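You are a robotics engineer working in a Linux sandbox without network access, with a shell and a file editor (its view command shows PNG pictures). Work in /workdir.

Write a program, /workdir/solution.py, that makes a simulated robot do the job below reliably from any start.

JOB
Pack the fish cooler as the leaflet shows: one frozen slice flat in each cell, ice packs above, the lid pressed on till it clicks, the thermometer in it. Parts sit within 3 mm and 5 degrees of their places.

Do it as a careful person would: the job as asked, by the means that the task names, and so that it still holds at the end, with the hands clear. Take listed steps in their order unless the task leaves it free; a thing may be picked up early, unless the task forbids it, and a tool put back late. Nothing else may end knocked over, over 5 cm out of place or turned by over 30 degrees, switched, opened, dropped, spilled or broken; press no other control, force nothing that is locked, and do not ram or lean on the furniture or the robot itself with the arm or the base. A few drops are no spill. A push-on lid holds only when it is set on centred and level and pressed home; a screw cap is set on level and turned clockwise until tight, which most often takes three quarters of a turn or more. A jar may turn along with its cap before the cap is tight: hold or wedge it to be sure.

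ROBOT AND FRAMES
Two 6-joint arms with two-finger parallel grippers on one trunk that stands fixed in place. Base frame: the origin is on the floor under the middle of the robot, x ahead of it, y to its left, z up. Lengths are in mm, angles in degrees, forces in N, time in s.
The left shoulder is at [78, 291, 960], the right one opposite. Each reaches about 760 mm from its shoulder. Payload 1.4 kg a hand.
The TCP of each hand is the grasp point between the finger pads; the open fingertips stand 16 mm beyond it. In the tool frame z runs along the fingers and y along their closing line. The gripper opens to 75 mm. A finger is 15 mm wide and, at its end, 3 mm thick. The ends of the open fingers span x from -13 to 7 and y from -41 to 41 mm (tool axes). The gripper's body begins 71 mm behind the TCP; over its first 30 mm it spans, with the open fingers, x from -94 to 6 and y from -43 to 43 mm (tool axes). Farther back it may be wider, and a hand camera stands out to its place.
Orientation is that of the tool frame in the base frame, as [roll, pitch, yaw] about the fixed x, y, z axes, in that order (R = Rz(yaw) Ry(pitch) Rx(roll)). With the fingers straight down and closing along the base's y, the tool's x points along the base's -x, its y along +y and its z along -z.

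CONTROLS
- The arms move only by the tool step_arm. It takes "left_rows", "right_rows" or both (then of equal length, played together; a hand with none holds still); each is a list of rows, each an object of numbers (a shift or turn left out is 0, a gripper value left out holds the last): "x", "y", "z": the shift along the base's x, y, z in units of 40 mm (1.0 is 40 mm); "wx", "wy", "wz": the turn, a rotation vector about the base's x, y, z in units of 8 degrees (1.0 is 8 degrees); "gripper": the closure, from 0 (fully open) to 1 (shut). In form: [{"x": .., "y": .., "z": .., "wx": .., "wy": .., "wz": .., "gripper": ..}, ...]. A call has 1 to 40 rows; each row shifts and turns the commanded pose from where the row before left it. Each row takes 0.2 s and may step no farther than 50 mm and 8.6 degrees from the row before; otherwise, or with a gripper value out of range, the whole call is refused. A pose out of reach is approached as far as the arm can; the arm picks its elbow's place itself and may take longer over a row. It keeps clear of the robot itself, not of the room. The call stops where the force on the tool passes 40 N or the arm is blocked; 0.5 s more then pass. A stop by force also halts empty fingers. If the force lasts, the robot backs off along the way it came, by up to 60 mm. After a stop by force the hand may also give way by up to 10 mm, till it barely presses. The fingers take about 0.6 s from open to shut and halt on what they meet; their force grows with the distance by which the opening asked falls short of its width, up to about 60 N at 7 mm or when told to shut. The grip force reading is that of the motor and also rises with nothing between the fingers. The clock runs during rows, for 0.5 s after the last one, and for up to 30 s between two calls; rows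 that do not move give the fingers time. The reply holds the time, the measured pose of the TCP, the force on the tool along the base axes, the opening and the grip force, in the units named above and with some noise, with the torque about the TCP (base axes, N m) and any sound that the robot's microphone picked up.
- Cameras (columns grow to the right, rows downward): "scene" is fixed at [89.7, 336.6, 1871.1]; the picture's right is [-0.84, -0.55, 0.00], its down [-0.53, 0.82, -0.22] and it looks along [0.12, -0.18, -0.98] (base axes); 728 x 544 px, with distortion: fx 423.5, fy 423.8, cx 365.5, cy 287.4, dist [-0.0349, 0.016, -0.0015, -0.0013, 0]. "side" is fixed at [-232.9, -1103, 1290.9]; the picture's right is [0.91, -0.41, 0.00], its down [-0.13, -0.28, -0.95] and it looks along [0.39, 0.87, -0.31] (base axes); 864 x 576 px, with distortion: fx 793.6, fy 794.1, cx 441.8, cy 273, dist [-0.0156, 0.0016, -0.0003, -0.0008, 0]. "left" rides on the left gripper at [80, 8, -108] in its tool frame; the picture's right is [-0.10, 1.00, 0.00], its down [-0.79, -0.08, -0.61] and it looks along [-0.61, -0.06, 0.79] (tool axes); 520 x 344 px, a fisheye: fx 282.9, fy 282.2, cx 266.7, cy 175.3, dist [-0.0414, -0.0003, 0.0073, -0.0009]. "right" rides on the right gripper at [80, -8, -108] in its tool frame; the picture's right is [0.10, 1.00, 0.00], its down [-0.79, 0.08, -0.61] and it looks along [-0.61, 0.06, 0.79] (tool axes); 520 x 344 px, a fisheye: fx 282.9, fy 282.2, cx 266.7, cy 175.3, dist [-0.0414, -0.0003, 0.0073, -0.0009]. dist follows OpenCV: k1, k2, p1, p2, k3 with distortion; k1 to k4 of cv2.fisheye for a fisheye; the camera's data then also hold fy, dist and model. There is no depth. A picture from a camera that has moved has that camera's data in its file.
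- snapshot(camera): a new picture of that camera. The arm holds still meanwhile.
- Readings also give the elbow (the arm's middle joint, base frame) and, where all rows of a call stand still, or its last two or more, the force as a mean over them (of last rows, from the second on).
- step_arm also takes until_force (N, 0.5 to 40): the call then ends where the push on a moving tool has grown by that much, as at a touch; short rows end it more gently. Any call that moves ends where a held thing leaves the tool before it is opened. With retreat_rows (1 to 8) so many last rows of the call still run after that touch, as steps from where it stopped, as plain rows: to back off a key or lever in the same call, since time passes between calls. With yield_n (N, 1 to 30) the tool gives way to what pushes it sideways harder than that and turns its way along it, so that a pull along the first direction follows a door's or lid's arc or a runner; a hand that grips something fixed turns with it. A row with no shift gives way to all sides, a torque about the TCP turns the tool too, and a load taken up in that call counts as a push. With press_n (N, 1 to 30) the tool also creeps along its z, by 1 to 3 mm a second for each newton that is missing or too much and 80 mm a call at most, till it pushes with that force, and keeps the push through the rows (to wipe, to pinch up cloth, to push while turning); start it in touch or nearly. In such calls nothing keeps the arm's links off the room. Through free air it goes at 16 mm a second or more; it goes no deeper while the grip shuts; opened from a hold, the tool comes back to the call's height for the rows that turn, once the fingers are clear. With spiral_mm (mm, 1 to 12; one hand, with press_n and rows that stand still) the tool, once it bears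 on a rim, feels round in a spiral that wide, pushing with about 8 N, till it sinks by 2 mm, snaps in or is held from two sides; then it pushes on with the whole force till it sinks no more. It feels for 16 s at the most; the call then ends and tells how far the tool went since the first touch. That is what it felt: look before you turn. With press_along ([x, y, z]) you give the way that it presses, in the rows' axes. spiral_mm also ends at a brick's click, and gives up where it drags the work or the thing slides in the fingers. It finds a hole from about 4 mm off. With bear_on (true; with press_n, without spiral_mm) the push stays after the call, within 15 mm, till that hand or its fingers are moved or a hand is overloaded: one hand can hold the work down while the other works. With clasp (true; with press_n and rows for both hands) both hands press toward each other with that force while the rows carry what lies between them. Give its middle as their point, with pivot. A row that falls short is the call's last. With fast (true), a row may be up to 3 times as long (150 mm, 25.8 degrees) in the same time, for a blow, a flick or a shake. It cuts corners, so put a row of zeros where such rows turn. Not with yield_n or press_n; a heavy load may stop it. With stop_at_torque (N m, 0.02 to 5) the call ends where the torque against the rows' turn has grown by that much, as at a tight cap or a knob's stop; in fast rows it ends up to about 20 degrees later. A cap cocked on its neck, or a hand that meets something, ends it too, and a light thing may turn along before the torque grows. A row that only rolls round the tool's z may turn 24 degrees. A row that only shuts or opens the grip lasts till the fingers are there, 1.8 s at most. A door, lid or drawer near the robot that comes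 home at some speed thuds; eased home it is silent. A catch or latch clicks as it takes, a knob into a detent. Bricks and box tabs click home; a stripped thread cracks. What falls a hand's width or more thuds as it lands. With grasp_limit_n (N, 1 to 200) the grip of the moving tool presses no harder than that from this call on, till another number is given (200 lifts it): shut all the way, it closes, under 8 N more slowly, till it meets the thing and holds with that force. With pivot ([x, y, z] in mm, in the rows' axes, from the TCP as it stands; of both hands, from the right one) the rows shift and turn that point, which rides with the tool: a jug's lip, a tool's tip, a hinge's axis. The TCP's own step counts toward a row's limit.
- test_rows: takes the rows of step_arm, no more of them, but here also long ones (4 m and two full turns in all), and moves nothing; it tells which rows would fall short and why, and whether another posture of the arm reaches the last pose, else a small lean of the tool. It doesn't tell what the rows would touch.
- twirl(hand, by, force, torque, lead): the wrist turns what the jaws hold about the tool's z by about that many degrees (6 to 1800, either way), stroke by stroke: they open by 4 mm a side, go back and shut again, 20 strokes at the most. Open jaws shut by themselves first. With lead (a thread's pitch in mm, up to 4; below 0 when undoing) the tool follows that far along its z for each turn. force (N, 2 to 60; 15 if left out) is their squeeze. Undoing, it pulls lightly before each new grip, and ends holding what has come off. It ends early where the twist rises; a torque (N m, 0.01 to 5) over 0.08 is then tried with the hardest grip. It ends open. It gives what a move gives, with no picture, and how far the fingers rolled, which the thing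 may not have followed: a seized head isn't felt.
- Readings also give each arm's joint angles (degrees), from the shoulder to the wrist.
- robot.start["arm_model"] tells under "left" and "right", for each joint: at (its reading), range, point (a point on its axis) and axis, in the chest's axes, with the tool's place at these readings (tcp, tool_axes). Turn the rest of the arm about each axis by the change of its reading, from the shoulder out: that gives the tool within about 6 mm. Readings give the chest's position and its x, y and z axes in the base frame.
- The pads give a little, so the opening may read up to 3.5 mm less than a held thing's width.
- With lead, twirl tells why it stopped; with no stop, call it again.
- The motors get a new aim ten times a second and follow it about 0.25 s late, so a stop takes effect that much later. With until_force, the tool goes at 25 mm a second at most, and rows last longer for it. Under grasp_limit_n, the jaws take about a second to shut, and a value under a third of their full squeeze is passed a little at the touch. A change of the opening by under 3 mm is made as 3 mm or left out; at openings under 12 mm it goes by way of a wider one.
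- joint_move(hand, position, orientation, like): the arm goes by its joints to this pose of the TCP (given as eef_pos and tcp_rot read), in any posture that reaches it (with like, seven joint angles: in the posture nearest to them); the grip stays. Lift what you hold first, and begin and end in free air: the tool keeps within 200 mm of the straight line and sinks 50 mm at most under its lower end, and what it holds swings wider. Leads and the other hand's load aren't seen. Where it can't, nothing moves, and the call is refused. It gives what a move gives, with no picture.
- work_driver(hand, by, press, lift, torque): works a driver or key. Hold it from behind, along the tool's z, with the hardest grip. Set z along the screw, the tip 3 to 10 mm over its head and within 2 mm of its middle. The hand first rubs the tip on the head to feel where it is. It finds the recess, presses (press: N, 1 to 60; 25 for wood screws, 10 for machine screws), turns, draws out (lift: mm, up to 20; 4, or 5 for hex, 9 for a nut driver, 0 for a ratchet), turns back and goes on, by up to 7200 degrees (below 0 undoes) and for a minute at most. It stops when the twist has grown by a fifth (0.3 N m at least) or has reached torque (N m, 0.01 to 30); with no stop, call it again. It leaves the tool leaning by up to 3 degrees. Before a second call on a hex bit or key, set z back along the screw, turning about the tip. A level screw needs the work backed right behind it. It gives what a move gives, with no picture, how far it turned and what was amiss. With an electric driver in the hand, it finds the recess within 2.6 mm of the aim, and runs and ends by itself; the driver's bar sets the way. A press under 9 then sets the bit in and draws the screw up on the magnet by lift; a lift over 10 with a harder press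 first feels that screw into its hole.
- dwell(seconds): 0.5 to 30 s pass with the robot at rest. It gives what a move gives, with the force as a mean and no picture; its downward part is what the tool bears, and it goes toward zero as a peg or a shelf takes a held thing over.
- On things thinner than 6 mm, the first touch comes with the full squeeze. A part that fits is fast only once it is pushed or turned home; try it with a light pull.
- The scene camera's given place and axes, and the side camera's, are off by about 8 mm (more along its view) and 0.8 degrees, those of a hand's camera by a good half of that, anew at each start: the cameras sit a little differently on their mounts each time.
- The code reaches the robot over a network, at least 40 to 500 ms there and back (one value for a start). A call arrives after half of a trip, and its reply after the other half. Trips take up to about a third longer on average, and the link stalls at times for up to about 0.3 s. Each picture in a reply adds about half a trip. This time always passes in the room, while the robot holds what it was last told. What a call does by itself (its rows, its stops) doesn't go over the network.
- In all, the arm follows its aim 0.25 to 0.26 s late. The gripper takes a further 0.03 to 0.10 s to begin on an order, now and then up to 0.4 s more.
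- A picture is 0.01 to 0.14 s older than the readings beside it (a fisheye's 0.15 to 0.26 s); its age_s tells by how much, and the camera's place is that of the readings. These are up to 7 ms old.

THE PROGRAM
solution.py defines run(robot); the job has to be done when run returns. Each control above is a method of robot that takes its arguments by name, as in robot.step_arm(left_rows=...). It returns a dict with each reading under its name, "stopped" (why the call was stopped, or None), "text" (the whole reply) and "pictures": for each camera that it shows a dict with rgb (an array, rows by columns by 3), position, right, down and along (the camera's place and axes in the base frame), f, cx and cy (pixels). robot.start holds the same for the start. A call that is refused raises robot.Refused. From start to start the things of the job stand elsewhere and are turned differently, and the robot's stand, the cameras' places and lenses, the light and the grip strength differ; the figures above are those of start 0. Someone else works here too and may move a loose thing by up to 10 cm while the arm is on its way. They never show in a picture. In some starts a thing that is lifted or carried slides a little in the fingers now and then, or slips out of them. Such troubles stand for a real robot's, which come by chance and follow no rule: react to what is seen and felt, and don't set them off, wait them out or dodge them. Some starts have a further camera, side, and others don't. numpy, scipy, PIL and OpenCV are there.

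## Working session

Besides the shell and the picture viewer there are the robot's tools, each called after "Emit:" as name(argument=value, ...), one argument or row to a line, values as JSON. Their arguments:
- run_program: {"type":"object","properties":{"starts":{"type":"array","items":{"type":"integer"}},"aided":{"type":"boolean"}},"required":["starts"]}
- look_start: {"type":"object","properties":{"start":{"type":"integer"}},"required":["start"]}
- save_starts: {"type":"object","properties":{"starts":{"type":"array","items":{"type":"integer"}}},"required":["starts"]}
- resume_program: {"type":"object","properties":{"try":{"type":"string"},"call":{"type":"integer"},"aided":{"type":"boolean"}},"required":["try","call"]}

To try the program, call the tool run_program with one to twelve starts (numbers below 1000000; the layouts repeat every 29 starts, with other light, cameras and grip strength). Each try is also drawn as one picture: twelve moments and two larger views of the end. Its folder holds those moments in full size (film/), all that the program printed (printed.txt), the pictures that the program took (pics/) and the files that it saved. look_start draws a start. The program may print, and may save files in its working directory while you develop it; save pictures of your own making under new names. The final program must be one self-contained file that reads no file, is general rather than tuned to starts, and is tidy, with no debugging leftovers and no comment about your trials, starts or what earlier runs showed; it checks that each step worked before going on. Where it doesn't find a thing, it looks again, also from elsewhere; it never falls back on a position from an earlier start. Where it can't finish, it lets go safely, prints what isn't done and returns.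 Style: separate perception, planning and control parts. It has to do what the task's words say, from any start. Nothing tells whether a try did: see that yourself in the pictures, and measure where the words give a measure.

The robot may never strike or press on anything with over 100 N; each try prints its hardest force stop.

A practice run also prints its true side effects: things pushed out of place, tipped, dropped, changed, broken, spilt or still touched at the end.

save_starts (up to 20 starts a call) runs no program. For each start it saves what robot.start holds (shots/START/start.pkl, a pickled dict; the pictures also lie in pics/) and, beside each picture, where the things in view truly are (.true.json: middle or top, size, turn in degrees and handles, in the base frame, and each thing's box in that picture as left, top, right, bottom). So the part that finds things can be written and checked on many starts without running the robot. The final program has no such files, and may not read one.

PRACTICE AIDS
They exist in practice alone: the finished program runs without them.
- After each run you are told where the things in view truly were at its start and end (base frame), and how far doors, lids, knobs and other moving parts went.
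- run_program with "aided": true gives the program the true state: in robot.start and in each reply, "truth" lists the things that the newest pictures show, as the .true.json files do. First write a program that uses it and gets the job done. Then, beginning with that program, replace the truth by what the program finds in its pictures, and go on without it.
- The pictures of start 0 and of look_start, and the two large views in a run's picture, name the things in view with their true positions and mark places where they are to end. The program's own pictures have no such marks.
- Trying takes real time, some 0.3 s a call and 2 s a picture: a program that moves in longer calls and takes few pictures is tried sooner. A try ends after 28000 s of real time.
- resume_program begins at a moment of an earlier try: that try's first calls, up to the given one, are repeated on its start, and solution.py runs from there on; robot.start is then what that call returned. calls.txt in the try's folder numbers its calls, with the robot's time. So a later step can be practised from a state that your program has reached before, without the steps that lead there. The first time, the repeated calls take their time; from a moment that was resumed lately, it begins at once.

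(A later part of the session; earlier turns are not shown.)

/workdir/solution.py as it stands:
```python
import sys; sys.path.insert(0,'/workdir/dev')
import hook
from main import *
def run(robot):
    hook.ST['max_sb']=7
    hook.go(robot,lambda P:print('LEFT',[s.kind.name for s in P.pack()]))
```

```bash
cd /workdir/dev && sed -n 1,330p src/e_ctrl.py
```

```text
# ======================================================================================================
# Control
# ======================================================================================================

SNUG = 0.6      # the share of the allowed misfit beyond which a slice or an ice pack is corrected


class Setback(Exception):
    """A step went wrong in a way that another attempt may mend."""


class Link:
    """The robot, the newest readings that it gave, and the number of clicks that it has heard."""

    def __init__(self, robot):
        self.robot, self.reply, self.clicks = robot, robot.start, 0

    def step(self, hand, rows, **options):
        """Plays rows for one hand; returns why they were cut short, if they were."""
        self.reply = self.robot.step_arm(**{hand + "_rows": rows}, **options)
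        self._listen(self.reply)
        return self.reply["stopped"] or ("out of reach" if "out of reach" in self.reply["text"] else None)

    def snapshot(self, camera):
        reply = self.robot.snapshot(camera=camera)
        self._listen(reply)
        return reply["pictures"][camera]

    def _listen(self, reply):
        self.clicks += bool(re.search(r"heard:.*(click|snap)", reply.get("text", "")))


@dataclass
class Load:
    """A held part: its pose in the tool frame, how it was taken and where from."""
    kind: Kind
    pose: np.ndarray
    grasp: Grasp
    origin: np.ndarray


@dataclass
class Sitter:
    """A part on its seat: its pose in the seat's frame, the hand and grasp that set it there, and its checks."""
    offset: np.ndarray
    hand: str
    tool: np.ndarray
    checked: bool = False
    slides: int = 0


class Arm:
    """One arm, moved by where its hand truly is. Its soft joints are followed up by the readings."""

    def __init__(self, link, hand):
        self.link, self.hand = link, hand
        self.command = self.reading()
        self.bias = np.zeros(6)
        self.picture = link.reply["pictures"][hand]
        self.model = ArmModel(hand, inverse(self.command) @ stated_pose(self.picture))
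        self.load, self.back = None, math.inf

    def reading(self):
        rotation = Rotation.from_euler("xyz", self.link.reply[self.hand + "_tcp_rot"], degrees=True)
        return frame(rotation.as_matrix(), self.link.reply[self.hand + "_eef_pos"])

    def pose(self):
        return self.model.true_pose(self.reading())

    def opening(self):
        return self.link.reply[self.hand + "_grip_width"]

    def holds(self):
        return self.load is not None and self.opening() > .4 * self.load.grasp.width

    def lag(self):
        """How much higher the hand stays than it would in free air: a measure of what bears it up."""
        return self.reading()[2, 3] + self.bias[2] - self.command[2, 3]

    def error(self, target):
        return gap(self.reading(), self.model.reading_for(target))

    def aim(self, goal):
        """The tool pose that puts the held part at a goal."""
        return goal @ inverse(self.load.pose)

    # ---- Moving

    def _play(self, commands, stride):
        rows = []
        for command in commands:
            step = gap(self.command, command)
            count = max(1, math.ceil(norm(step[:3]) / stride), math.ceil(norm(step[3:]) / 8))
            row = step / count / (40, 40, 40, 8, 8, 8)
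            rows += [dict(zip(("x", "y", "z", "wx", "wy", "wz"), map(float, row)))] * count
            self.command = command
        rows.append({"x": 0.0})
        for first in range(0, len(rows), 40):
            reason = self.link.step(self.hand, rows[first:first + 40])
            if reason:
                self._halt(reason)
        self._check_load()

    def _halt(self, reason):
        self.command = self.reading() if "now the measured" in reason else moved(self.reading(), self.bias)
        if "left the tool" in reason:
            self.link.step(self.hand, [{"x": 0.0}] * 4)
        raise Setback(f"the {self.hand} hand was stopped ({reason})")

    def _check_load(self):
        if self.load is not None and not self.holds():
            raise Setback(f"the {self.load.kind.name} has slipped out of the fingers")

    def _way(self, targets):
        """Readings along straight lines through true poses, turning the way that suits the wrist."""
        readings, way = [self.reading()] + [self.model.reading_for(target) for target in targets], []
        for start, end in zip(readings, readings[1:]):
            first, last = joints_for(self.hand, start), joints_for(self.hand, end)
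            line = end[:3, 3] - start[:3, 3]
            count = max(1, math.ceil(norm(line) / 34), math.ceil(abs(last - first)[[0, 4, 5]].max() / 7))
            way += [frame(forward(self.hand, first + share * (last - first))[:3, :3], start[:3, 3] + share * line)
                    for share in np.arange(1, count) / count] + [end]
        return way

    def _follow(self, way, stride):
        self._play([moved(pose, self.bias) for pose in way], stride)
        behind = gap(self.reading(), self.command) - self.bias
        if norm(behind[:3]) > 30:
            self._halt("far off its course")
        self.bias += .25 * np.clip(behind, -8, 8)

    def move(self, *targets, stride=36):
        """Goes straight through true poses in free air."""
        self._follow(self._way(targets), stride)

    def travel(self, target):
        """Goes to a pose by way of the travelling height, and round the trunk."""
        here = self.pose()
        stops = [shift(z=max(0.0, TRAVEL_HEIGHT - pose[2, 3])) @ pose for pose in (here, target)]
        if apart(here, target) < 90 and norm(gap(here, target)[3:]) < 25 and here[2, 3] > TRAVEL_HEIGHT - 30:
            stops = []
        *way, end = self._way(stops + [target])
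        self._follow([nearest_allowed(self.hand, shift(self._evasion(self.model.true_pose(pose))) @ pose)
                      for pose in way] + [end], 36)

    def _evasion(self, pose):
        return 0.0 if self.load is None else evasion(self.load.kind, pose @ self.load.pose, self.back)

    def rise(self, height, stride=12):
        """Goes straight up from where the hand is, giving up any push."""
        self.move(shift(z=height) @ self.pose(), stride=stride)

    def nudge(self, step, stride=10):
        self._play([moved(self.command, step)], stride)

    def settle(self, target, within=0.7, tries=7):
        """Makes up for the joints' friction and sag until the hand is at the target."""
        for _ in range(tries):
            error = self.error(target)
            if norm(error[:2]) < within and abs(error[2]) < 2 * within and norm(error[3:]) < .6 * within:
                return
            self.nudge(.85 * error)
        if norm(self.error(target)[:3]) > 6:
            raise Setback(f"the {self.hand} hand does not get to its place")

    def lower(self, target, stride=6.0):
        """Comes down to the target in short, corrected steps; returns how far above it the hand was held up."""
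        free, steer = None, np.zeros(2)
        for _ in range(30):
            error, height = self.error(target), self.reading()[2, 3]
            if error[2] > -.6:
                break
            drop = min(stride, max(.3 - error[2], 1.5))
            aside = np.clip(steer + .7 * error[:2], -7, 7) - steer
            steer += aside
            self.nudge(np.r_[aside, -drop, .7 * error[3:]])
            free = self.lag() if free is None or height - self.reading()[2, 3] > .6 * drop else free
            if self.lag() > free + 9:
                break
        return -self.error(target)[2]

    def press(self, depth):
        """Presses down by sending the soft arm that far past what it rests on, or until a click."""
        clicks = self.link.clicks
        for _ in range(int(depth / 8) + 3):
            if self.lag() > depth or self.link.clicks > clicks:
                break
            self.nudge(np.r_[0, 0, -8, 0, 0, 0], 8)
        self.ease()

    def ease(self):
        """Gives up a downward push."""
        if self.lag() > 3:
            self.nudge(np.r_[0, 0, self.lag() - 1, 0, 0, 0], 15)

    def drag(self, target):
        """Moves sideways and about the upright to a target while the fingers bear on something."""
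        for _ in range(10):
            error = self.error(target) * (1, 1, 0, 0, 0, 1)
            if norm(error[:2]) < .6 and abs(error[5]) < .6:
                break
            self.nudge(.8 * error, 4)

    def grip(self, opening, force=None):
        options = {} if force is None else {"grasp_limit_n": force}
        if force is not None or abs(opening - self.opening()) > 1.5:
            self.link.step(self.hand, [{"gripper": float(np.clip(1 - opening / 75, 0, 1))}], **options)

    def let_go(self, spread):
        self.load = None
        self.ease()
        self.grip(self.opening() + spread)
        self.move(shift(z=12) @ self.pose(), shift(z=55) @ self.pose(), stride=12)

    # ---- Looking

    def _view(self, pose):
        view = View(self.picture, pose)
        view.cover_hand(self.model.mount(), self.opening())
        return view

    def look(self, at_load=True):
        """A view from the hand. What it holds is measured in it, and then ruled out of it."""
        self.picture = self.link.snapshot(self.hand)
        tool = self.model.true_pose(stated_pose(self.picture) @ inverse(self.model.stated_mount))
        view = self._view(tool @ self.model.mount())
        if self.load is not None and at_load:
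            pose = held_pose(view, self.load.kind, tool, tool @ self.load.pose)
            if pose is None:
                raise Setback(f"the {self.load.kind.name} is not seen in the fingers")
            self.load.pose = inverse(tool) @ pose
        self._cover_load(view)
        view.cover_trunk()
        return view

    def _cover_load(self, view):
        if self.load is not None:
            view.cover(apply(inverse(self.model.mount()) @ self.load.pose, self.load.kind.corners(1)))

    def _has_room(self, pose):
        leeway, clearance = self.model.room(pose)
        hangs_low = self.load is not None and apply(pose @ self.load.pose, self.load.kind.corners())[:, 2].min() < 830
        return leeway > 2 and clearance > 4 and not hangs_low and self._evasion(pose) == 0

    def viewpoint(self, tool, part, lowest, also=None):
        """A pose, turned like the tool, that shows as much of a part (and of another) as can be, and that share."""
        view = self._view(np.eye(4))
        self._cover_load(view)
        points, more = part.marks(), (also or part).marks()
        best, best_merit = (None, 0.0), -math.inf
        for depth in range(70, 211, 20):
            for ahead in range(-60, 61, 20):
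                for aside in range(-160, 161, 40):
                    pose = frame(tool[:3, :3], points.mean(0) - tool[:3, :3] @ (ahead, aside, depth))
                    view.pose = pose @ self.model.mount()
                    shown = view.share_shown(points)
                    merit = .7 * shown + .3 * view.share_shown(more) - norm(pose[:3, 3] - tool[:3, 3]) / 700
                    if merit > best_merit and pose[2, 3] >= lowest and self._has_room(pose):
                        best, best_merit = (pose, shown), merit
        return best

    def look_at(self, part, tool=None, lowest=TRAVEL_HEIGHT - 10, also=None):
        """Goes to where a part shows well, with the hand turned like the tool or as suits the arm, and looks."""
        x, y = part.pose[:2, 3]
        bearing = math.degrees(math.atan2(y - 300 * SIDES[self.hand], x - 60))
        tools = [tool_at(x, y, 860, bearing + roll, tilt) for roll in (0, -30, 30) for tilt in (10, 30, -10, 45)]
        best, most = None, 0.0
        for turned in tools if tool is None else [tool] + tools:
            pose, shown = self.viewpoint(turned, part, lowest, also)
            best, most = (pose, shown) if shown > most + .1 else (best, most)
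            if most > (.4 if self.load else .6):
                break
        if best is None:
            raise Setback(f"the {self.hand} hand finds no place to look at the {part.kind.name} from")
        self.travel(best)
        return self.look()


class Packer:
    """Takes the leaflet's steps one by one, and keeps track of where everything is."""
    PARKS = ((190, 500, 990), (210, 170, 990))

    def __init__(self, robot):
        self.link = Link(robot)
        self.arms = {hand: Arm(self.link, hand) for hand in SIDES}
        self.models = {hand: arm.model for hand, arm in self.arms.items()}
        self.base, self.parts, self.ground = None, [], None
        self.sitting = {step.kind.name: {} for step in STEPS}
        self.lost_at, self.clicks_before = None, 0

    # ---- Getting to know the table and the arms

    def park(self, hand, index=0):
        x, y, z = self.PARKS[index]
        target = level(x, y * SIDES[hand], z, 0) @ turn("y", -10) @ DOWN
        if apart(self.arms[hand].pose(), target) > 30:
            self.arms[hand].travel(target)

    def use(self, hand):
        """One arm, with the other out of its way."""
        self.park("left" if hand == "right" else "right")
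        return self.arms[hand]

    def overhead_views(self):
        views = []
        for index in (1, 0):
            for hand in SIDES:
                self.park(hand, index)
            views.append(View(self.link.snapshot("scene")))
        return views

    def find_parts(self):
        parts = survey([View(self.link.robot.start["pictures"]["scene"])] + self.overhead_views())
        self.base = next((part for part in parts if part.kind is BASE), None)
        self.parts = [part for part in parts if part is not self.base]
        corners = [apply(part.pose, part.kind.corners()[:4])[:, :2] for part in parts if part.kind in (SLICE, ICE)]
        if self.base is None or len(corners) < 4:
            raise Setback("the cooler and its contents are not seen")
        self.ground = cv2.convexHull(np.vstack(corners).astype(np.float32))[:, 0]
        for arm in self.arms.values():
            arm.back = self.base.pose[0, 3] + 125

    def calibrate(self, hand):
        """Learns how the arm and its camera deviate, from pictures of the parts in many postures."""
        arm = self.use(hand)
        landmarks = [self.base] + [part for part in self.parts if part.kind in (LID, ICE, SLICE)]
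        calibration = Calibration(ArmModel(hand, arm.model.stated_mount), landmarks)
        arm.model = self.models[hand] = calibration.model
        for target, tool in calibration_tour(hand, landmarks):
            pose, _ = arm.viewpoint(tool, target, 865)
```

```bash
cd /workdir/dev && sed -n 331,800p src/e_ctrl.py; cat hook.py
```

```text
            if pose is not None:
                arm.travel(pose)
                arm.look()
                calibration.add(arm.picture, arm.opening(), target)
        if calibration.pictures < 4:
            raise Setback(f"the {hand} hand does not see the parts where the fixed camera does")
        for index, part in enumerate(landmarks):
            part.pose = calibration.landmark(index)

    def prepare(self):
        self.find_parts()
        for hand in ("right", "left"):
            self.calibrate(hand)
        for part in self.parts:
            if part.kind is THERMOMETER:
                self.sight(self.arms["left"].look_at(part), part)
        return True

    # ---- Finding things

    def packed(self):
        return [Part(step.kind, self.base.pose @ step.seats[index] @ sitter.offset)
                for step in STEPS for index, sitter in self.sitting[step.kind.name].items()]

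    def sight(self, view, part, least_seen=.3):
        """Updates a part's pose from a picture, also if it has been moved; tells whether it is there."""
        others = [other for other in self.parts + self.packed() if other is not part and other.kind is part.kind]
        pose = locate(view, part, others, least_seen)
        if pose is not None:
            part.pose = pose
        return pose is not None

    def sight_cooler(self, arm, tool=None):
        view = arm.look_at(self.base, tool)
        if not self.sight(view, self.base, .2):
            found = survey(self.overhead_views(), kinds=[self.base.kind]) if arm.load is None else []
            if found:
                self.base.pose = aligned(found[0].pose, self.base.pose)
            raise Setback("the cooler is not where it was")
        return view

    def look_for(self, kind, wanted):
        """Looks for parts until that many are known: where one was lost, from overhead, then all over the table."""
        def known():
            return [part for part in self.parts + self.packed() if part.kind is kind]

        def look_round(place):
            arm = self.use("left" if place[1, 3] > 20 else "right")
            arm.grip(75)
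            view = arm.look_at(Part(BASE, levelled(place, TABLE - 40)))
            for pose in scour(view, kind, place):
                if len(known()) < wanted and not any(same_spot(kind, pose, other.pose) for other in known()):
                    self.parts.append(Part(kind, pose))

        if self.lost_at is not None and len(known()) < wanted:
            look_round(self.lost_at)
        self.lost_at = None
        if len(known()) < wanted:
            self.parts += survey(self.overhead_views(), self.parts + self.packed(), [kind])
        for y in range(620, -400, -200):
            for x in (300, 500):
                if len(known()) < wanted:
                    look_round(shift(x, y))

    # ---- Picking and placing

    def take_hold(self, arm, part, grasp):
        """Closes the fingers on a part; returns its pose in the tool frame."""
        kind, expected = part.kind, part.pose
        arm.grip(grasp.opening)
        view = arm.look_at(part, part.pose @ grasp.tool, part.pose[2, 3] + kind.size[2] + 60)
        if not self.sight(view, part):
            self.parts = [other for other in self.parts if other is not part]
            raise Setback(f"the {kind.name} is not where it was")
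        change = gap(expected, part.pose)
        if norm(change[:2]) > 25 or abs(change[5]) > 25 or strain(arm.model, part.pose @ grasp.tool) == math.inf:
            raise Setback(f"the {kind.name} does not lie as expected")
        clearance = kind.size[2] - (grasp.tool @ shift(z=16))[2, 3] + 10
        arm.move(shift(z=clearance) @ part.pose @ grasp.tool)
        arm.settle(shift(z=clearance) @ part.pose @ grasp.tool, 1.5)
        view = arm.look()
        if view.share_shown(part.marks()) > .3 and not sharpen(view, part):
            raise Setback(f"the {kind.name} is not under the hand")
        target = part.pose @ grasp.tool
        arm.settle(shift(z=clearance - 4) @ target, 1.0)
        if arm.lower(target) > 3:
            raise Setback(f"the fingers do not come down beside the {kind.name}")
        arm.settle(target, .8, 3)
        arm.grip(0, grasp.force)
        if not max(grasp.width - 4.5, 1) < arm.opening() < grasp.width + 3:
            closed = arm.opening()
            arm.grip(grasp.opening)
            raise Setback(f"the fingers closed to {closed} mm on the {kind.name}")
        slip = gap(target, arm.pose())[:3]
        slip -= target[:3, 1] * (slip @ target[:3, 1])
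        return inverse(shift(*slip) @ target) @ part.pose

    def pick(self, arm, part, grasp):
        arm.load = Load(part.kind, self.take_hold(arm, part, grasp), grasp, part.pose)
        self.parts.remove(part)
        grasped_at = arm.pose()[2, 3]
        arm.rise(50, 8)
        if arm.pose()[2, 3] < grasped_at + 22:
            raise Setback(f"the {part.kind.name} does not come free")

    def place(self, arm, step, goal):
        """Sets the held part on a seat, correcting the aim by sight on the way down."""
        def target(height):
            return arm.aim(shift(z=height) @ self.base.pose @ goal)

        self.sight_cooler(arm, target(0))
        if strain(arm.model, target(0)) == math.inf:
            raise Setback(f"the {step.kind.name}'s place is out of reach")
        self.clicks_before = self.link.clicks
        arm.travel(target(step.stations[0] + 8))
        for height in step.stations:
            if arm.lower(target(height + 2), 12) > 4:
                raise Setback(f"the {step.kind.name} is held up above its place")
            arm.settle(target(height + 2), 1.0)
            view = arm.look(at_load=height == step.stations[0])
            if step.kind is not LID and not sharpen(view, self.base):
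                raise Setback("the cooler is not under the hand")
            arm.settle(target(height))
        if step.kind is ICE:
            self.tuck_in(arm, self.base.pose @ goal)
        if step.kind is THERMOMETER:
            self.find_hole(arm, goal, view.pose[:3, 3])
        if not step.push and arm.lower(target(step.drop + 3), 8) < 3:
            arm.settle(target(step.drop + 2), tries=4)
        arm.lower(target(step.drop), 4)
        if step.push:
            arm.press(step.push)
        if -arm.error(target(max(step.drop, 0)))[2] > (8 if step.push else 3.5):
            raise Setback(f"the {step.kind.name} does not go down into its place")

    def find_hole(self, arm, goal, eye):
        """Lowers the thermometer into the lid. Where its tip meets the lid instead, that tells how far along
        the line of sight the hole truly is; failing that, it is tried round about."""
        def target(height):
            return arm.aim(shift(*around, height) @ self.base.pose @ goal)

        sight = apply(self.base.pose @ goal, (0, 0, STEM)) - eye
        ahead = unit(sight[:2])
        aside = np.array([-ahead[1], ahead[0]])
        for attempt, around in enumerate(2.5 * np.array([0 * ahead, 0 * ahead, ahead, -ahead, aside, -aside])):
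            arm.settle(target(STEM + 6))
            above = arm.lower(target(6), 4) + 6
            if above < 8:
                return
            if attempt == 0:
                self.base.pose = shift(*sight * (above + .5 - STEM) / sight[2]) @ self.base.pose
            arm.nudge(np.r_[0, 0, arm.lag() + 8, 0, 0, 0])
        raise Setback("the thermometer does not find its hole")

    @staticmethod
    def tuck_in(arm, seat):
        """Dips one end of a pack that barely fits into the cooler, and lets it down along that wall."""
        def target(end, past, height):
            return arm.aim(seat @ tucked(arm.load.kind, end, past, height))

        end = min((1, -1), key=lambda end: strain(arm.model, target(end, 0, 3)) + 2 * target(end, 0, 3)[2, 2])
        arm.move(target(end, -5, 32), stride=8)
        arm.settle(target(end, -5, 32), 1.5)
        for past, height in ((-5, 19), (2, 3)):
            arm.settle(target(end, past, 32 if past < 0 else 19), 1.0, 3)
            if arm.lower(target(end, past, height), 7) > 4:
                raise Setback(f"the {arm.load.kind.name} catches on the rim")

    def put_down(self, arm, goal):
        """Sets the held part down outside the cooler."""
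        arm.travel(arm.aim(shift(z=35) @ goal))
        try:
            arm.look()
        except Setback:
            self.lost_at = goal
        arm.settle(arm.aim(shift(z=20) @ goal), 1.0)
        arm.lower(arm.aim(shift(z=-4) @ goal), 6)
        self.parts.append(Part(arm.load.kind, goal))
        arm.let_go(12)

    def slide_cooler(self):
        """Slides the cooler by its wall to where all of it is within easy reach."""
        move = cooler_move(self.models["left"], self.base, self.parts) if self.base.kind is BASE else None
        if move is not None:
            arm = self.use("left")
            held = inverse(self.take_hold(arm, self.base, move.grasp))
            arm.move(shift(*gap(self.base.pose, move.goal)[:2]) @ self.base.pose @ held, stride=5)
            self.base.pose = levelled(arm.pose() @ inverse(held), self.base.pose[2, 3])
            arm.let_go(16)
            self.sight_cooler(arm)
        return True

    def carry(self, step):
        """Takes one part of this step to a free seat, or on its way there."""
        kind, sitting = step.kind, self.sitting[step.kind.name]
        self.look_for(kind, kind.count)
        choice = [part for part in self.parts if part.kind is kind]
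        choice = [part for part in choice if part.meets(self.base)] or choice
        seats = {index: seat for index, seat in enumerate(step.seats) if index not in sitting}
        move = next_move(self.models, choice, self.parts, self.base.pose, seats, self.ground)
        if move is None:
            self.slide_cooler()
            raise Setback(f"there is no {kind.name} within reach")
        try:
            self.perform(step, move)
        except Setback:
            self.models[move.hand].setbacks[move.grasp] += 1
            raise

    def perform(self, step, move):
        arm = self.use(move.hand)
        self.pick(arm, move.part, move.grasp)
        if move.seat is None:
            self.put_down(arm, move.goal)
            return
        for tries_left in (3, 2, 1, 0):
            try:
                self.place(arm, step, move.goal)
                break
            except Setback as setback:
                if not tries_left or not arm.holds():
                    raise
                print(f"Setback: {setback}.")
        self.sitting[step.kind.name][move.seat] = Sitter(np.eye(4), move.hand, move.goal @ move.grasp.tool)
        arm.let_go(step.spread)

    def tidy(self):
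        """Frees and raises the hands after a setback."""
        for arm in self.arms.values():
            if arm.holds():
                self.put_down(arm, arm.load.origin)
            elif arm.load is not None:
                self.lost_at, arm.load = arm.pose(), None
            if arm.pose()[2, 3] < TRAVEL_HEIGHT - 80:
                arm.rise(TRAVEL_HEIGHT - 20 - arm.pose()[2, 3])

    # ---- Checking and correcting

    def examine(self, step, index):
        """Measures how a part sits on its seat, and once more from higher up if that leaves a doubt."""
        sitter, seat, offsets = self.sitting[step.kind.name][index], step.seats[index], []
        arm = self.use(sitter.hand)
        arm.grip(75)
        for lowest in (TRAVEL_HEIGHT - 20, TRAVEL_HEIGHT + 20):
            view = arm.look_at(Part(step.kind, self.base.pose @ seat), self.base.pose @ sitter.tool, lowest, self.base)
            if not self.sight(view, self.base, .2):
                self.sight_cooler(arm)
                continue
            offset = seat_offset(view, step.kind, self.base, seat, sitter.offset)
            offsets += [] if offset is None else [offset]
            if offsets and misfit(step.kind, offsets[-1]) < SNUG:
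                break
        if offsets:
            sitter.offset, sitter.checked = min(offsets, key=lambda offset: misfit(step.kind, offset)), True
        else:
            self.lost_at = self.base.pose @ seat
            del self.sitting[step.kind.name][index]

    def slide(self, step, index):
        """Corrects a flat part that lies a little off its seat, with the fingertips on its top."""
        arm, sitter = self.use("left"), self.sitting[step.kind.name][index]
        goal = self.base.pose @ step.seats[index]
        touches = [tool_at(0, 0, step.kind.size[2], yaw, tilt) for yaw in (0, 180) for tilt in (0, 10, 20, 30)]
        touch = min(touches, key=lambda touch: strain(arm.model, goal @ touch) + 3 * touch[2, 2])
        sitter.checked, sitter.slides = False, sitter.slides + 1
        arm.grip(26)
        arm.travel(shift(z=45) @ goal @ sitter.offset @ touch)
        sharpen(arm.look(), self.base)
        goal = self.base.pose @ step.seats[index]
        start = goal @ levelled(sitter.offset, 0)
        arm.settle(shift(z=40) @ start @ touch, 1.5)
        arm.lower(shift(z=-6) @ start @ touch)
        arm.drag(shift(*.5 * unit(gap(start, goal)[:2])) @ goal @ inverse(start) @ arm.pose())
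        arm.nudge(np.r_[0, 0, arm.lag() + 10, 0, 0, 0])
        arm.rise(45)

    def close(self, step):
        """Presses on the middle of the lid until it clicks; if it will not, it has to be set on anew."""
        arm, sitting = self.use("left"), self.sitting[LID.name]
        lid = Part(LID, self.base.pose @ step.seats[0])
        touches = [tool_at(0, 0, LID_TOP, yaw, tilt) for yaw in (0, 90, 180, 270) for tilt in (0, 10, 20)]
        touch = min(touches, key=lambda touch: strain(arm.model, lid.pose @ touch) + 20 * touch[2, 2])
        arm.grip(30)
        if not self.sight(arm.look_at(lid, lid.pose @ touch), lid):
            self.lost_at = lid.pose
            sitting.clear()
            return
        arm.move(shift(z=30) @ lid.pose @ touch)
        arm.settle(shift(z=25) @ lid.pose @ touch, 1.5)
        arm.lower(shift(z=-2) @ lid.pose @ touch, 9)
        arm.press(60 if self.link.clicks == self.clicks_before else 40)
        arm.rise(45)
        if self.link.clicks == self.clicks_before:
            self.parts.append(lid)
            sitting.clear()
            raise Setback("the lid does not click")
        sitting[0].checked = True
        self.base = Part(CLOSED, levelled(lid.pose, self.base.pose[2, 3]))

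    def advance(self, step):
        """Does the next thing that this step needs; tells whether it is complete."""
        sitting = self.sitting[step.kind.name]
        for index in [index for index in sitting if not sitting[index].checked]:
            self.close(step) if step.kind is LID else self.examine(step, index)
        for index, sitter in list(sitting.items()):
            if step.kind in (SLICE, ICE) and SNUG < misfit(step.kind, sitter.offset) < math.inf and sitter.slides < 4:
                self.slide(step, index)
                return False
            if misfit(step.kind, sitter.offset) > 1:
                self.parts.append(Part(step.kind, self.base.pose @ step.seats[index] @ sitting.pop(index).offset))
        if len(sitting) == len(step.seats):
            return True
        self.carry(step)
        return False

    def persist(self, attempt, tries):
        """Repeats an attempt until it reports success, mending setbacks in between."""
        for _ in range(tries):
            try:
                self.tidy()
                if attempt():
                    return True
            except Setback as setback:
                print(f"Setback: {setback}.")
        return False

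    def withdraw(self):
        """Lets go of whatever is held and takes the hands clear."""
        def park_both():
            for hand in SIDES:
                self.park(hand)
            return True
        self.persist(park_both, 4)

    def pack(self, steps=STEPS):
        """Does the job as far as it can; returns the steps that are not done."""
        left = list(steps)
        if self.persist(self.prepare, 3):
            self.persist(self.slide_cooler, 3)
            while left and self.persist(lambda: self.advance(left[0]), 4 * len(left[0].seats) + 8):
                left.pop(0)
        self.withdraw()
        return left


def run(robot):
    left = Packer(robot).pack()
    print("Not done: " + ", ".join(step.kind.name for step in left) + "." if left else "The cooler is packed.")
"""Development wrapper: logs calls, fits and overlays; the program itself is main.py."""
import sys, pickle, time, traceback, os, functools, shutil
import main
from main import *
np.set_printoptions(precision=1,suppress=True,linewidth=220)
LOG=None; ST=dict(n=-1,calls=0,view=None,truth=None,img=None,t=0,tag='',depth=0); MOT=[]
class Abort(BaseException): pass
def log(*a): print(f"[{ST['calls']}/{ST['t']:.0f}s]",*a,file=LOG,flush=True)
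def p4(T): return '(%.1f %.1f %.1f y%.1f l%.1f)'%(*T[:3,3],yaw_of(T),lean_of(T))
def truths(kind):
    out=[]
    for t in ST['truth'] or []:
        if kind.name in t['name']:
            out.append(level(t['centre'][0],t['centre'][1],t['centre'][2]-kind.size[2]/2,t['yaw']+(90 if kind in(SLICE,ICE) else 0)))
    return out
def flush():
    if ST['img'] is not None:
        cv2.putText(ST['img'],f"{ST['n']} {ST['tag']}",(5,22),0,.7,(0,255,0),2); cv2.imwrite(f"o/{ST['n']:03d}.jpg",ST['img'])
def wrap(owner,name,after=None,before=None):
    f=getattr(owner,name)
    @functools.wraps(f)
    def g(*a,**k):
        if before: before(*a,**k)
        r=f(*a,**k)
        if after: after(r,*a,**k)
        return r
    setattr(owner,name,g)
def install():
    global LOG
    LOG=open('log.txt','w'); os.makedirs('o',exist_ok=True); os.makedirs('raw',exist_ok=True); shutil.copy(main.__file__,'main_copy.py')
    def snapshot(self,camera):
        flush(); r=self.robot.snapshot(camera=camera); ST['calls']+=1; ST['n']+=1; ST['truth']=r.get('truth'); p=r['pictures'][camera]
        ST['img']=cv2.resize(p['rgb'][...,::-1].copy(),None,fx=1.5,fy=1.5,interpolation=cv2.INTER_CUBIC); ST['rgb']=p['rgb']
        ST['tag']=[f.name for f in traceback.extract_stack() if f.filename.endswith(('main.py','solution.py')) and f.name not in('look','g','look_at','sight_cooler')][-1]
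        arm=ST['packer'].arms.get(camera)
        pickle.dump(dict(pic=p,truth=ST['truth'],model=arm and arm.model,load=arm and arm.load and (arm.load.kind.name,arm.load.pose),base=ST['packer'].base and ST['packer'].base.pose,reply={k:v for k,v in self.reply.items() if k not in('pictures','truth','arm_model')}),open(f"raw/{ST['n']:03d}.pkl",'wb'))
        log('PIC',ST['n'],camera,ST['tag']); return p
    Link.snapshot=snapshot
    def stepped(r,self,hand,rows,**k):
        ST['calls']+=1; q=self.reply; ST['t']=q['time_s']; arm=ST['packer'].arms[hand]
        MOT.append(dict(hand=hand,cmd=arm.command.copy(),read=arm.reading(),true=arm.pose(),F=q[hand+'_force'],M=q[hand+'_ft_torque'],n=len(rows),call=ST['calls'],w=q[hand+'_grip_width'],who=[f.name for f in traceback.extract_stack() if f.name not in('g','nudge','_play','stepped')][-1]))
        extra=[l for l in q['text'].split('\n') if not l.startswith(('left','right','time_s','chest'))]
        extra=[l for l in extra if any(w in l.lower() for w in('sound','click','thud','stop','heard','short','reach'))]
        if r or extra: log('   !!',r,extra)
    wrap(Link,'step',stepped)
    def a_nudge(r,self,*a,**k):
        if 'press' in [f.name for f in traceback.extract_stack()]: log('      p',p4(self.pose()),'lag %.1f'%self.lag(),self.link.reply[self.hand+'_force'])
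    wrap(Arm,'nudge',a_nudge)
    f0=main.fit
    def fit(view,shapes,poses_for,*a,**k):
        r=f0(view,shapes,poses_for,*a,**k); ST['fit']=r
        if ST['img'] is not None and view.rgb.shape[:2]==ST['rgb'].shape[:2] and view.fisheye and np.array_equal(view.rgb[::40,::40],ST['rgb'][::40,::40]) and r.matched.sum()>.5*r.in_view.sum():
            for sh,T in zip(shapes,poses_for(r.values)):
                for ol in sh:
                    u=view.project(apply(T,ol.seen_from(inverse(T)[:3,3])[0]))
                    for x,c in zip(u,view.is_clear(u)):
                        if c: cv2.circle(ST['img'],tuple(np.round(((x+.5)*1.5-.5)*16).astype(int)),12,(0,255,0),-1,cv2.LINE_AA,4)
        return r
    main.fit=fit
    def fs():
        r=ST['fit']; return f"m{r.matched[0]:.0f}/{r.in_view[0]:.0f}/{r.total[0]:.0f} s{r.surprise:.1f}"
    def a_refit(r,view,kind,guess,*a,**k):
        log('   refit',kind.name,fs(),'NONE' if r is None else p4(r)+' d'+str(untwist(inverse(guess)@r)))
    wrap(main,'refit',a_refit)
    wrap(main,'held_pose',lambda r,view,kind,tool,guess: log('   load',fs(),'NONE' if r is None else untwist(inverse(guess)@r)))
    def a_seat(r,view,kind,base,seat,guess):
        tb,tp=truths(BASE),truths(kind); o=''
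        if tb and tp:
            S=aligned(tb[0],base.pose)@seat; t=min(tp,key=lambda t:apart(t,S)); o='truth '+str(untwist(inverse(S)@aligned(t,S))[[0,1,2,5]])
        log('  SEAT',kind.name,seat[:2,3],None if r is None else untwist(r),o)
    wrap(main,'seat_offset',a_seat)
    wrap(Calibration,'add',lambda r,self,*a: log('   cal',r,f"{ST['fit'].matched.sum():.0f}/{ST['fit'].in_view.sum():.0f} s{ST['fit'].surprise:.1f}"))
    wrap(Packer,'calibrate',lambda r,self,h: log('CAL',h,self.models[h].values*np.r_[[1]*6,[10]*3,[1]*9]))
    wrap(Packer,'find_parts',lambda r,self: log('PARTS',' '.join(p.kind.name[:3]+str(np.r_[p.pose[:2,3],yaw_of(p.pose)].round().astype(int)) for p in [self.base]+self.parts)))
    mv=lambda m,*a,**k: log('MOVE',None if m is None else f'{m.part.kind.name} {m.hand} tilt {m.grasp.tilt} cost {m.cost:.1f} {p4(m.part.pose)} -> {p4(m.goal)} seat {m.seat}')
    wrap(main,'next_move',mv); wrap(main,'cooler_move',mv)
    def b_calls(*a,**k): ST['c0']=ST['calls']
    for nm in ('settle','lower','drag'):
        wrap(Arm,nm,lambda r,self,t,*a,nm=nm,**k: log('  ',nm,ST['calls']-ST['c0'],self.error(t),'lag %.1f'%self.lag(),self.link.reply[self.hand+'_force'] if nm!='settle' else ''),b_calls)
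    wrap(Arm,'grip',lambda r,self,o,f=None: log('   grip %.0f'%o,'->',self.opening(),self.link.reply[self.hand+'_finger_force']))
    wrap(Arm,'press',lambda r,self,d: log('   PRESS',d,'clicks',self.link.clicks,p4(ST['p0']),'->',p4(self.pose())),lambda self,d: ST.update(p0=self.pose()))
    def a_ends(r,*a):
        if abs(r)>.5: log('   ends',r)
    wrap(main,'ends_offset',a_ends)
    wrap(Packer,'slide',before=lambda self,st,i: log('SLIDE',st.kind.name,i))
    def init(self,*a):
        Exception.__init__(self,*a); log('SETBACK',*a); ST['sb']=ST.get('sb',0)+1
        if ST['sb']>ST.get('max_sb',8): raise Abort()
    Setback.__init__=init
    def save(self,*a,**k):
        link=self.link; robot,reply=link.robot,link.reply; link.robot=None
        pickle.dump(self,open(f"state_{ST['calls']}.pkl",'wb')); link.robot=robot; log('STATE',ST['calls'],a[0].kind.name if a else '')
    for nm in ('advance','slide_cooler'):
        if hasattr(Packer,nm): wrap(Packer,nm,before=save)
def load(state):
    P=pickle.load(open(state,'rb')); byname={k.name:k for k in KINDS+(CLOSED,)}
    for p in P.parts+[P.base]: p.kind=byname[p.kind.name]
    return P
def go(robot,job,state=None):
    install(); t0=time.process_time()
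    if state:
        P=load(state); P.link.robot=robot; ST['calls']=int(state.split('_')[-1][:-4])
    else: P=Packer(robot)
    ST['packer']=P
    try: job(P)
    except Abort: print('ABORTED after too many setbacks')
    except Exception: log(traceback.format_exc()); print(traceback.format_exc()[-400:])
    flush(); pickle.dump(MOT,open('mot.pkl','wb')); log('END cpu %.0f'%(time.process_time()-t0))
```

Emit:
run_program(
  starts=[0,1,16,24],
  aided=true,
)

```text
start 0: the program ran to its end; ended at 1531 s after 867 calls; force stops 0; side effects: none; picture: runs/018_start0/film.png
truly, at the start (base frame, mm): blue cooler base middle [415.0, 180.0, 771.0], turned -90.0 degrees; long divider middle [314.0, 478.0, 756.0], turned -89.0 degrees; cross divider middle [273.0, 523.0, 765.0], turned -89.0 degrees; cross divider middle [233.0, 523.0, 765.0], turned -89.0 degrees; frozen fish slice middle [249.0, -39.0, 753.0], turned -78.0 degrees; frozen fish slice middle [256.0, -130.0, 753.0], turned -92.0 degrees; frozen fish slice middle [256.0, -243.0, 753.0], turned 120.0 degrees; frozen fish slice middle [331.0, -32.0, 753.0], turned -95.0 degrees; frozen fish slice middle [338.0, -124.0, 753.0], turned -81.0 degrees; frozen fish slice middle [346.0, -215.0, 753.0], turned 90.0 degrees; ice pack middle [461.0, -22.0, 754.0], turned -86.0 degrees; ice pack middle [468.0, -114.0, 754.0], turned -86.0 degrees; ice pack middle [475.0, -206.0, 754.0], turned -86.0 degrees; round thermometer middle [255.0, 388.0, 761.0], turned -89.0 degrees; white cooler lid middle [442.0, 480.0, 762.0], turned -89.0 degrees; right fish tray middle [382.0, -121.0, 745.0], turned -86.0 degrees
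truly, at the end (base frame, mm): blue cooler base middle [414.0, 181.0, 771.0], turned -91.0 degrees; long divider middle [414.0, 181.0, 764.0], turned 89.0 degrees; cross divider middle [414.0, 142.0, 773.0], turned 179.0 degrees; cross divider middle [414.0, 220.0, 773.0], turned 179.0 degrees; frozen fish slice middle [377.0, 257.0, 761.0], turned -91.0 degrees; frozen fish slice middle [375.0, 106.0, 761.0], turned -91.0 degrees; frozen fish slice middle [452.0, 257.0, 761.0], turned -90.0 degrees; frozen fish slice middle [451.0, 182.0, 761.0], turned -91.0 degrees; frozen fish slice middle [376.0, 182.0, 761.0], turned -91.0 degrees; frozen fish slice middle [450.0, 104.0, 761.0], turned 89.0 degrees; ice pack middle [416.0, 182.0, 786.0], turned -91.0 degrees; ice pack middle [416.0, 258.0, 786.0], turned -90.0 degrees; ice pack middle [414.0, 106.0, 786.0], turned -90.0 degrees; round thermometer middle [413.0, 181.0, 813.0], turned -92.0 degrees; white cooler lid middle [414.0, 181.0, 816.0], turned -91.0 degrees; left fish tray middle [374.0, 479.0, 752.0], turned -89.0 degrees
Setback: the right hand was stopped (stopped in row 9 (right hand): the held thing left the tool; the commanded pose is now the measured one).
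LEFT []

start 1: the program ran to its end; ended at 1344 s after 997 calls; force stops 0; side effects: none; picture: runs/018_start1/film.png
truly, at the start (base frame, mm): blue cooler base middle [406.0, 290.0, 771.0], turned 172.0 degrees; long divider middle [332.0, 580.0, 756.0], turned -90.0 degrees; cross divider middle [292.0, 625.0, 765.0], turned -90.0 degrees; cross divider middle [252.0, 625.0, 765.0], turned -90.0 degrees; frozen fish slice middle [258.0, 89.0, 753.0], turned -86.0 degrees; frozen fish slice middle [262.0, 13.0, 753.0], turned -4.0 degrees; frozen fish slice middle [246.0, -95.0, 753.0], turned -91.0 degrees; frozen fish slice middle [341.0, 84.0, 753.0], turned -103.0 degrees; frozen fish slice middle [335.0, -8.0, 753.0], turned -89.0 degrees; frozen fish slice middle [330.0, -99.0, 753.0], turned 82.0 degrees; ice pack middle [471.0, 76.0, 754.0], turned -94.0 degrees; ice pack middle [465.0, -16.0, 754.0], turned -94.0 degrees; ice pack middle [459.0, -108.0, 754.0], turned -94.0 degrees; round thermometer middle [272.0, 490.0, 761.0], turned -90.0 degrees; white cooler lid middle [460.0, 580.0, 762.0], turned -90.0 degrees; right fish tray middle [378.0, -10.0, 745.0], turned -94.0 degrees
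truly, at the end (base frame, mm): blue cooler base middle [403.0, 292.0, 771.0], turned 172.0 degrees; long divider middle [404.0, 292.0, 764.0], turned 172.0 degrees; cross divider middle [441.0, 286.0, 773.0], turned -98.0 degrees; cross divider middle [365.0, 297.0, 773.0], turned -98.0 degrees; frozen fish slice middle [322.0, 267.0, 761.0], turned -8.0 degrees; frozen fish slice middle [483.0, 317.0, 761.0], turned -9.0 degrees; frozen fish slice middle [332.0, 341.0, 761.0], turned 171.0 degrees; frozen fish slice middle [409.0, 329.0, 761.0], turned 171.0 degrees; frozen fish slice middle [473.0, 243.0, 761.0], turned -9.0 degrees; frozen fish slice middle [397.0, 254.0, 761.0], turned 172.0 degrees; ice pack middle [478.0, 282.0, 786.0], turned -8.0 degrees; ice pack middle [402.0, 293.0, 786.0], turned -8.0 degrees; ice pack middle [327.0, 304.0, 786.0], turned -8.0 degrees; round thermometer middle [402.0, 292.0, 813.0], turned 171.0 degrees; white cooler lid middle [403.0, 292.0, 816.0], turned -9.0 degrees; left fish tray middle [391.0, 580.0, 752.0], turned -90.0 degrees
LEFT []

start 16: the program ran to its end; ended at 1150 s after 854 calls; force stops 0; side effects: none; picture: runs/018_start16/film.png
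truly, at the start (base frame, mm): blue cooler base middle [455.0, 325.0, 771.0], turned -173.0 degrees; long divider middle [363.0, 599.0, 756.0], turned -92.0 degrees; cross divider middle [324.0, 645.0, 765.0], turned -92.0 degrees; cross divider middle [284.0, 646.0, 765.0], turned -92.0 degrees; frozen fish slice middle [294.0, 73.0, 753.0], turned -80.0 degrees; frozen fish slice middle [297.0, -19.0, 753.0], turned -94.0 degrees; frozen fish slice middle [301.0, -111.0, 753.0], turned -85.0 degrees; frozen fish slice middle [377.0, 77.0, 753.0], turned -97.0 degrees; frozen fish slice middle [380.0, -15.0, 753.0], turned -83.0 degrees; frozen fish slice middle [379.0, -128.0, 753.0], turned 91.0 degrees; ice pack middle [507.0, 82.0, 754.0], turned -88.0 degrees; ice pack middle [511.0, -10.0, 754.0], turned -88.0 degrees; ice pack middle [514.0, -102.0, 754.0], turned -88.0 degrees; round thermometer middle [300.0, 510.0, 761.0], turned -92.0 degrees; white cooler lid middle [491.0, 595.0, 762.0], turned -92.0 degrees; right fish tray middle [424.0, -13.0, 745.0], turned -88.0 degrees
truly, at the end (base frame, mm): blue cooler base middle [456.0, 326.0, 771.0], turned -173.0 degrees; long divider middle [456.0, 326.0, 764.0], turned -173.0 degrees; cross divider middle [418.0, 321.0, 773.0], turned -83.0 degrees; cross divider middle [495.0, 330.0, 773.0], turned -83.0 degrees; frozen fish slice middle [385.0, 279.0, 761.0], turned 6.0 degrees; frozen fish slice middle [375.0, 355.0, 761.0], turned -172.0 degrees; frozen fish slice middle [451.0, 363.0, 761.0], turned -173.0 degrees; frozen fish slice middle [460.0, 287.0, 761.0], turned -171.0 degrees; frozen fish slice middle [536.0, 299.0, 761.0], turned -174.0 degrees; frozen fish slice middle [527.0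, 372.0, 761.0], turned -173.0 degrees; ice pack middle [381.0, 317.0, 786.0], turned -174.0 degrees; ice pack middle [456.0, 325.0, 786.0], turned -173.0 degrees; ice pack middle [532.0, 334.0, 786.0], turned -173.0 degrees; round thermometer middle [455.0, 327.0, 814.0], turned -174.0 degrees; white cooler lid middle [455.0, 326.0, 817.0], turned -173.0 degrees; left fish tray middle [423.0, 597.0, 752.0], turned -92.0 degrees
Setback: the slice is not under the hand.
Setback: the slice does not lie as expected.
Setback: the left hand was stopped (stopped in row 5 (left hand): the held thing left the tool; the commanded pose is now the measured one).
LEFT []

start 24: the program ran to its end; ended at 1533 s after 1045 calls; force stops 0; side effects: none; picture: runs/018_start24/film.png
truly, at the start (base frame, mm): blue cooler base middle [523.0, 185.0, 771.0], turned -5.0 degrees; long divider middle [417.0, 470.0, 756.0], turned -90.0 degrees; cross divider middle [377.0, 514.0, 765.0], turned -90.0 degrees; cross divider middle [337.0, 514.0, 765.0], turned -90.0 degrees; frozen fish slice middle [352.0, -1.0, 753.0], turned -82.0 degrees; frozen fish slice middle [352.0, -93.0, 753.0], turned -96.0 degrees; frozen fish slice middle [357.0, -170.0, 753.0], turned -176.0 degrees; frozen fish slice middle [434.0, 0.0, 753.0], turned -99.0 degrees; frozen fish slice middle [435.0, -93.0, 753.0], turned -85.0 degrees; frozen fish slice middle [436.0, -184.0, 753.0], turned 86.0 degrees; ice pack middle [565.0, 1.0, 754.0], turned -90.0 degrees; ice pack middle [565.0, -91.0, 754.0], turned -90.0 degrees; ice pack middle [566.0, -183.0, 754.0], turned -90.0 degrees; round thermometer middle [357.0, 379.0, 761.0], turned -90.0 degrees; white cooler lid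 middle [545.0, 470.0, 762.0], turned -90.0 degrees; left fish tray middle [477.0, 470.0, 752.0], turned -90.0 degrees
truly, at the end (base frame, mm): blue cooler base middle [443.0, 183.0, 771.0], turned -5.0 degrees; long divider middle [443.0, 183.0, 764.0], turned 175.0 degrees; cross divider middle [404.0, 186.0, 773.0], turned -95.0 degrees; cross divider middle [481.0, 179.0, 773.0], turned -95.0 degrees; frozen fish slice middle [444.0, 223.0, 761.0], turned -8.0 degrees; frozen fish slice middle [371.0, 229.0, 761.0], turned 173.0 degrees; frozen fish slice middle [516.0, 138.0, 761.0], turned 175.0 degrees; frozen fish slice middle [440.0, 146.0, 761.0], turned 175.0 degrees; frozen fish slice middle [363.0, 154.0, 761.0], turned -7.0 degrees; frozen fish slice middle [523.0, 213.0, 761.0], turned -6.0 degrees; ice pack middle [445.0, 182.0, 786.0], turned 175.0 degrees; ice pack middle [521.0, 175.0, 786.0], turned 175.0 degrees; ice pack middle [368.0, 189.0, 786.0], turned -6.0 degrees; round thermometer middle [444.0, 183.0, 813.0], turned 175.0 degrees; white cooler lid middle [443.0, 183.0, 816.0], turned 175.0 degrees; left fish tray middle [476.0, 470.0, 752.0], turned -90.0 degrees
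Setback: the lid is not under the hand.
Setback: the lid does not lie as expected.
LEFT []
```

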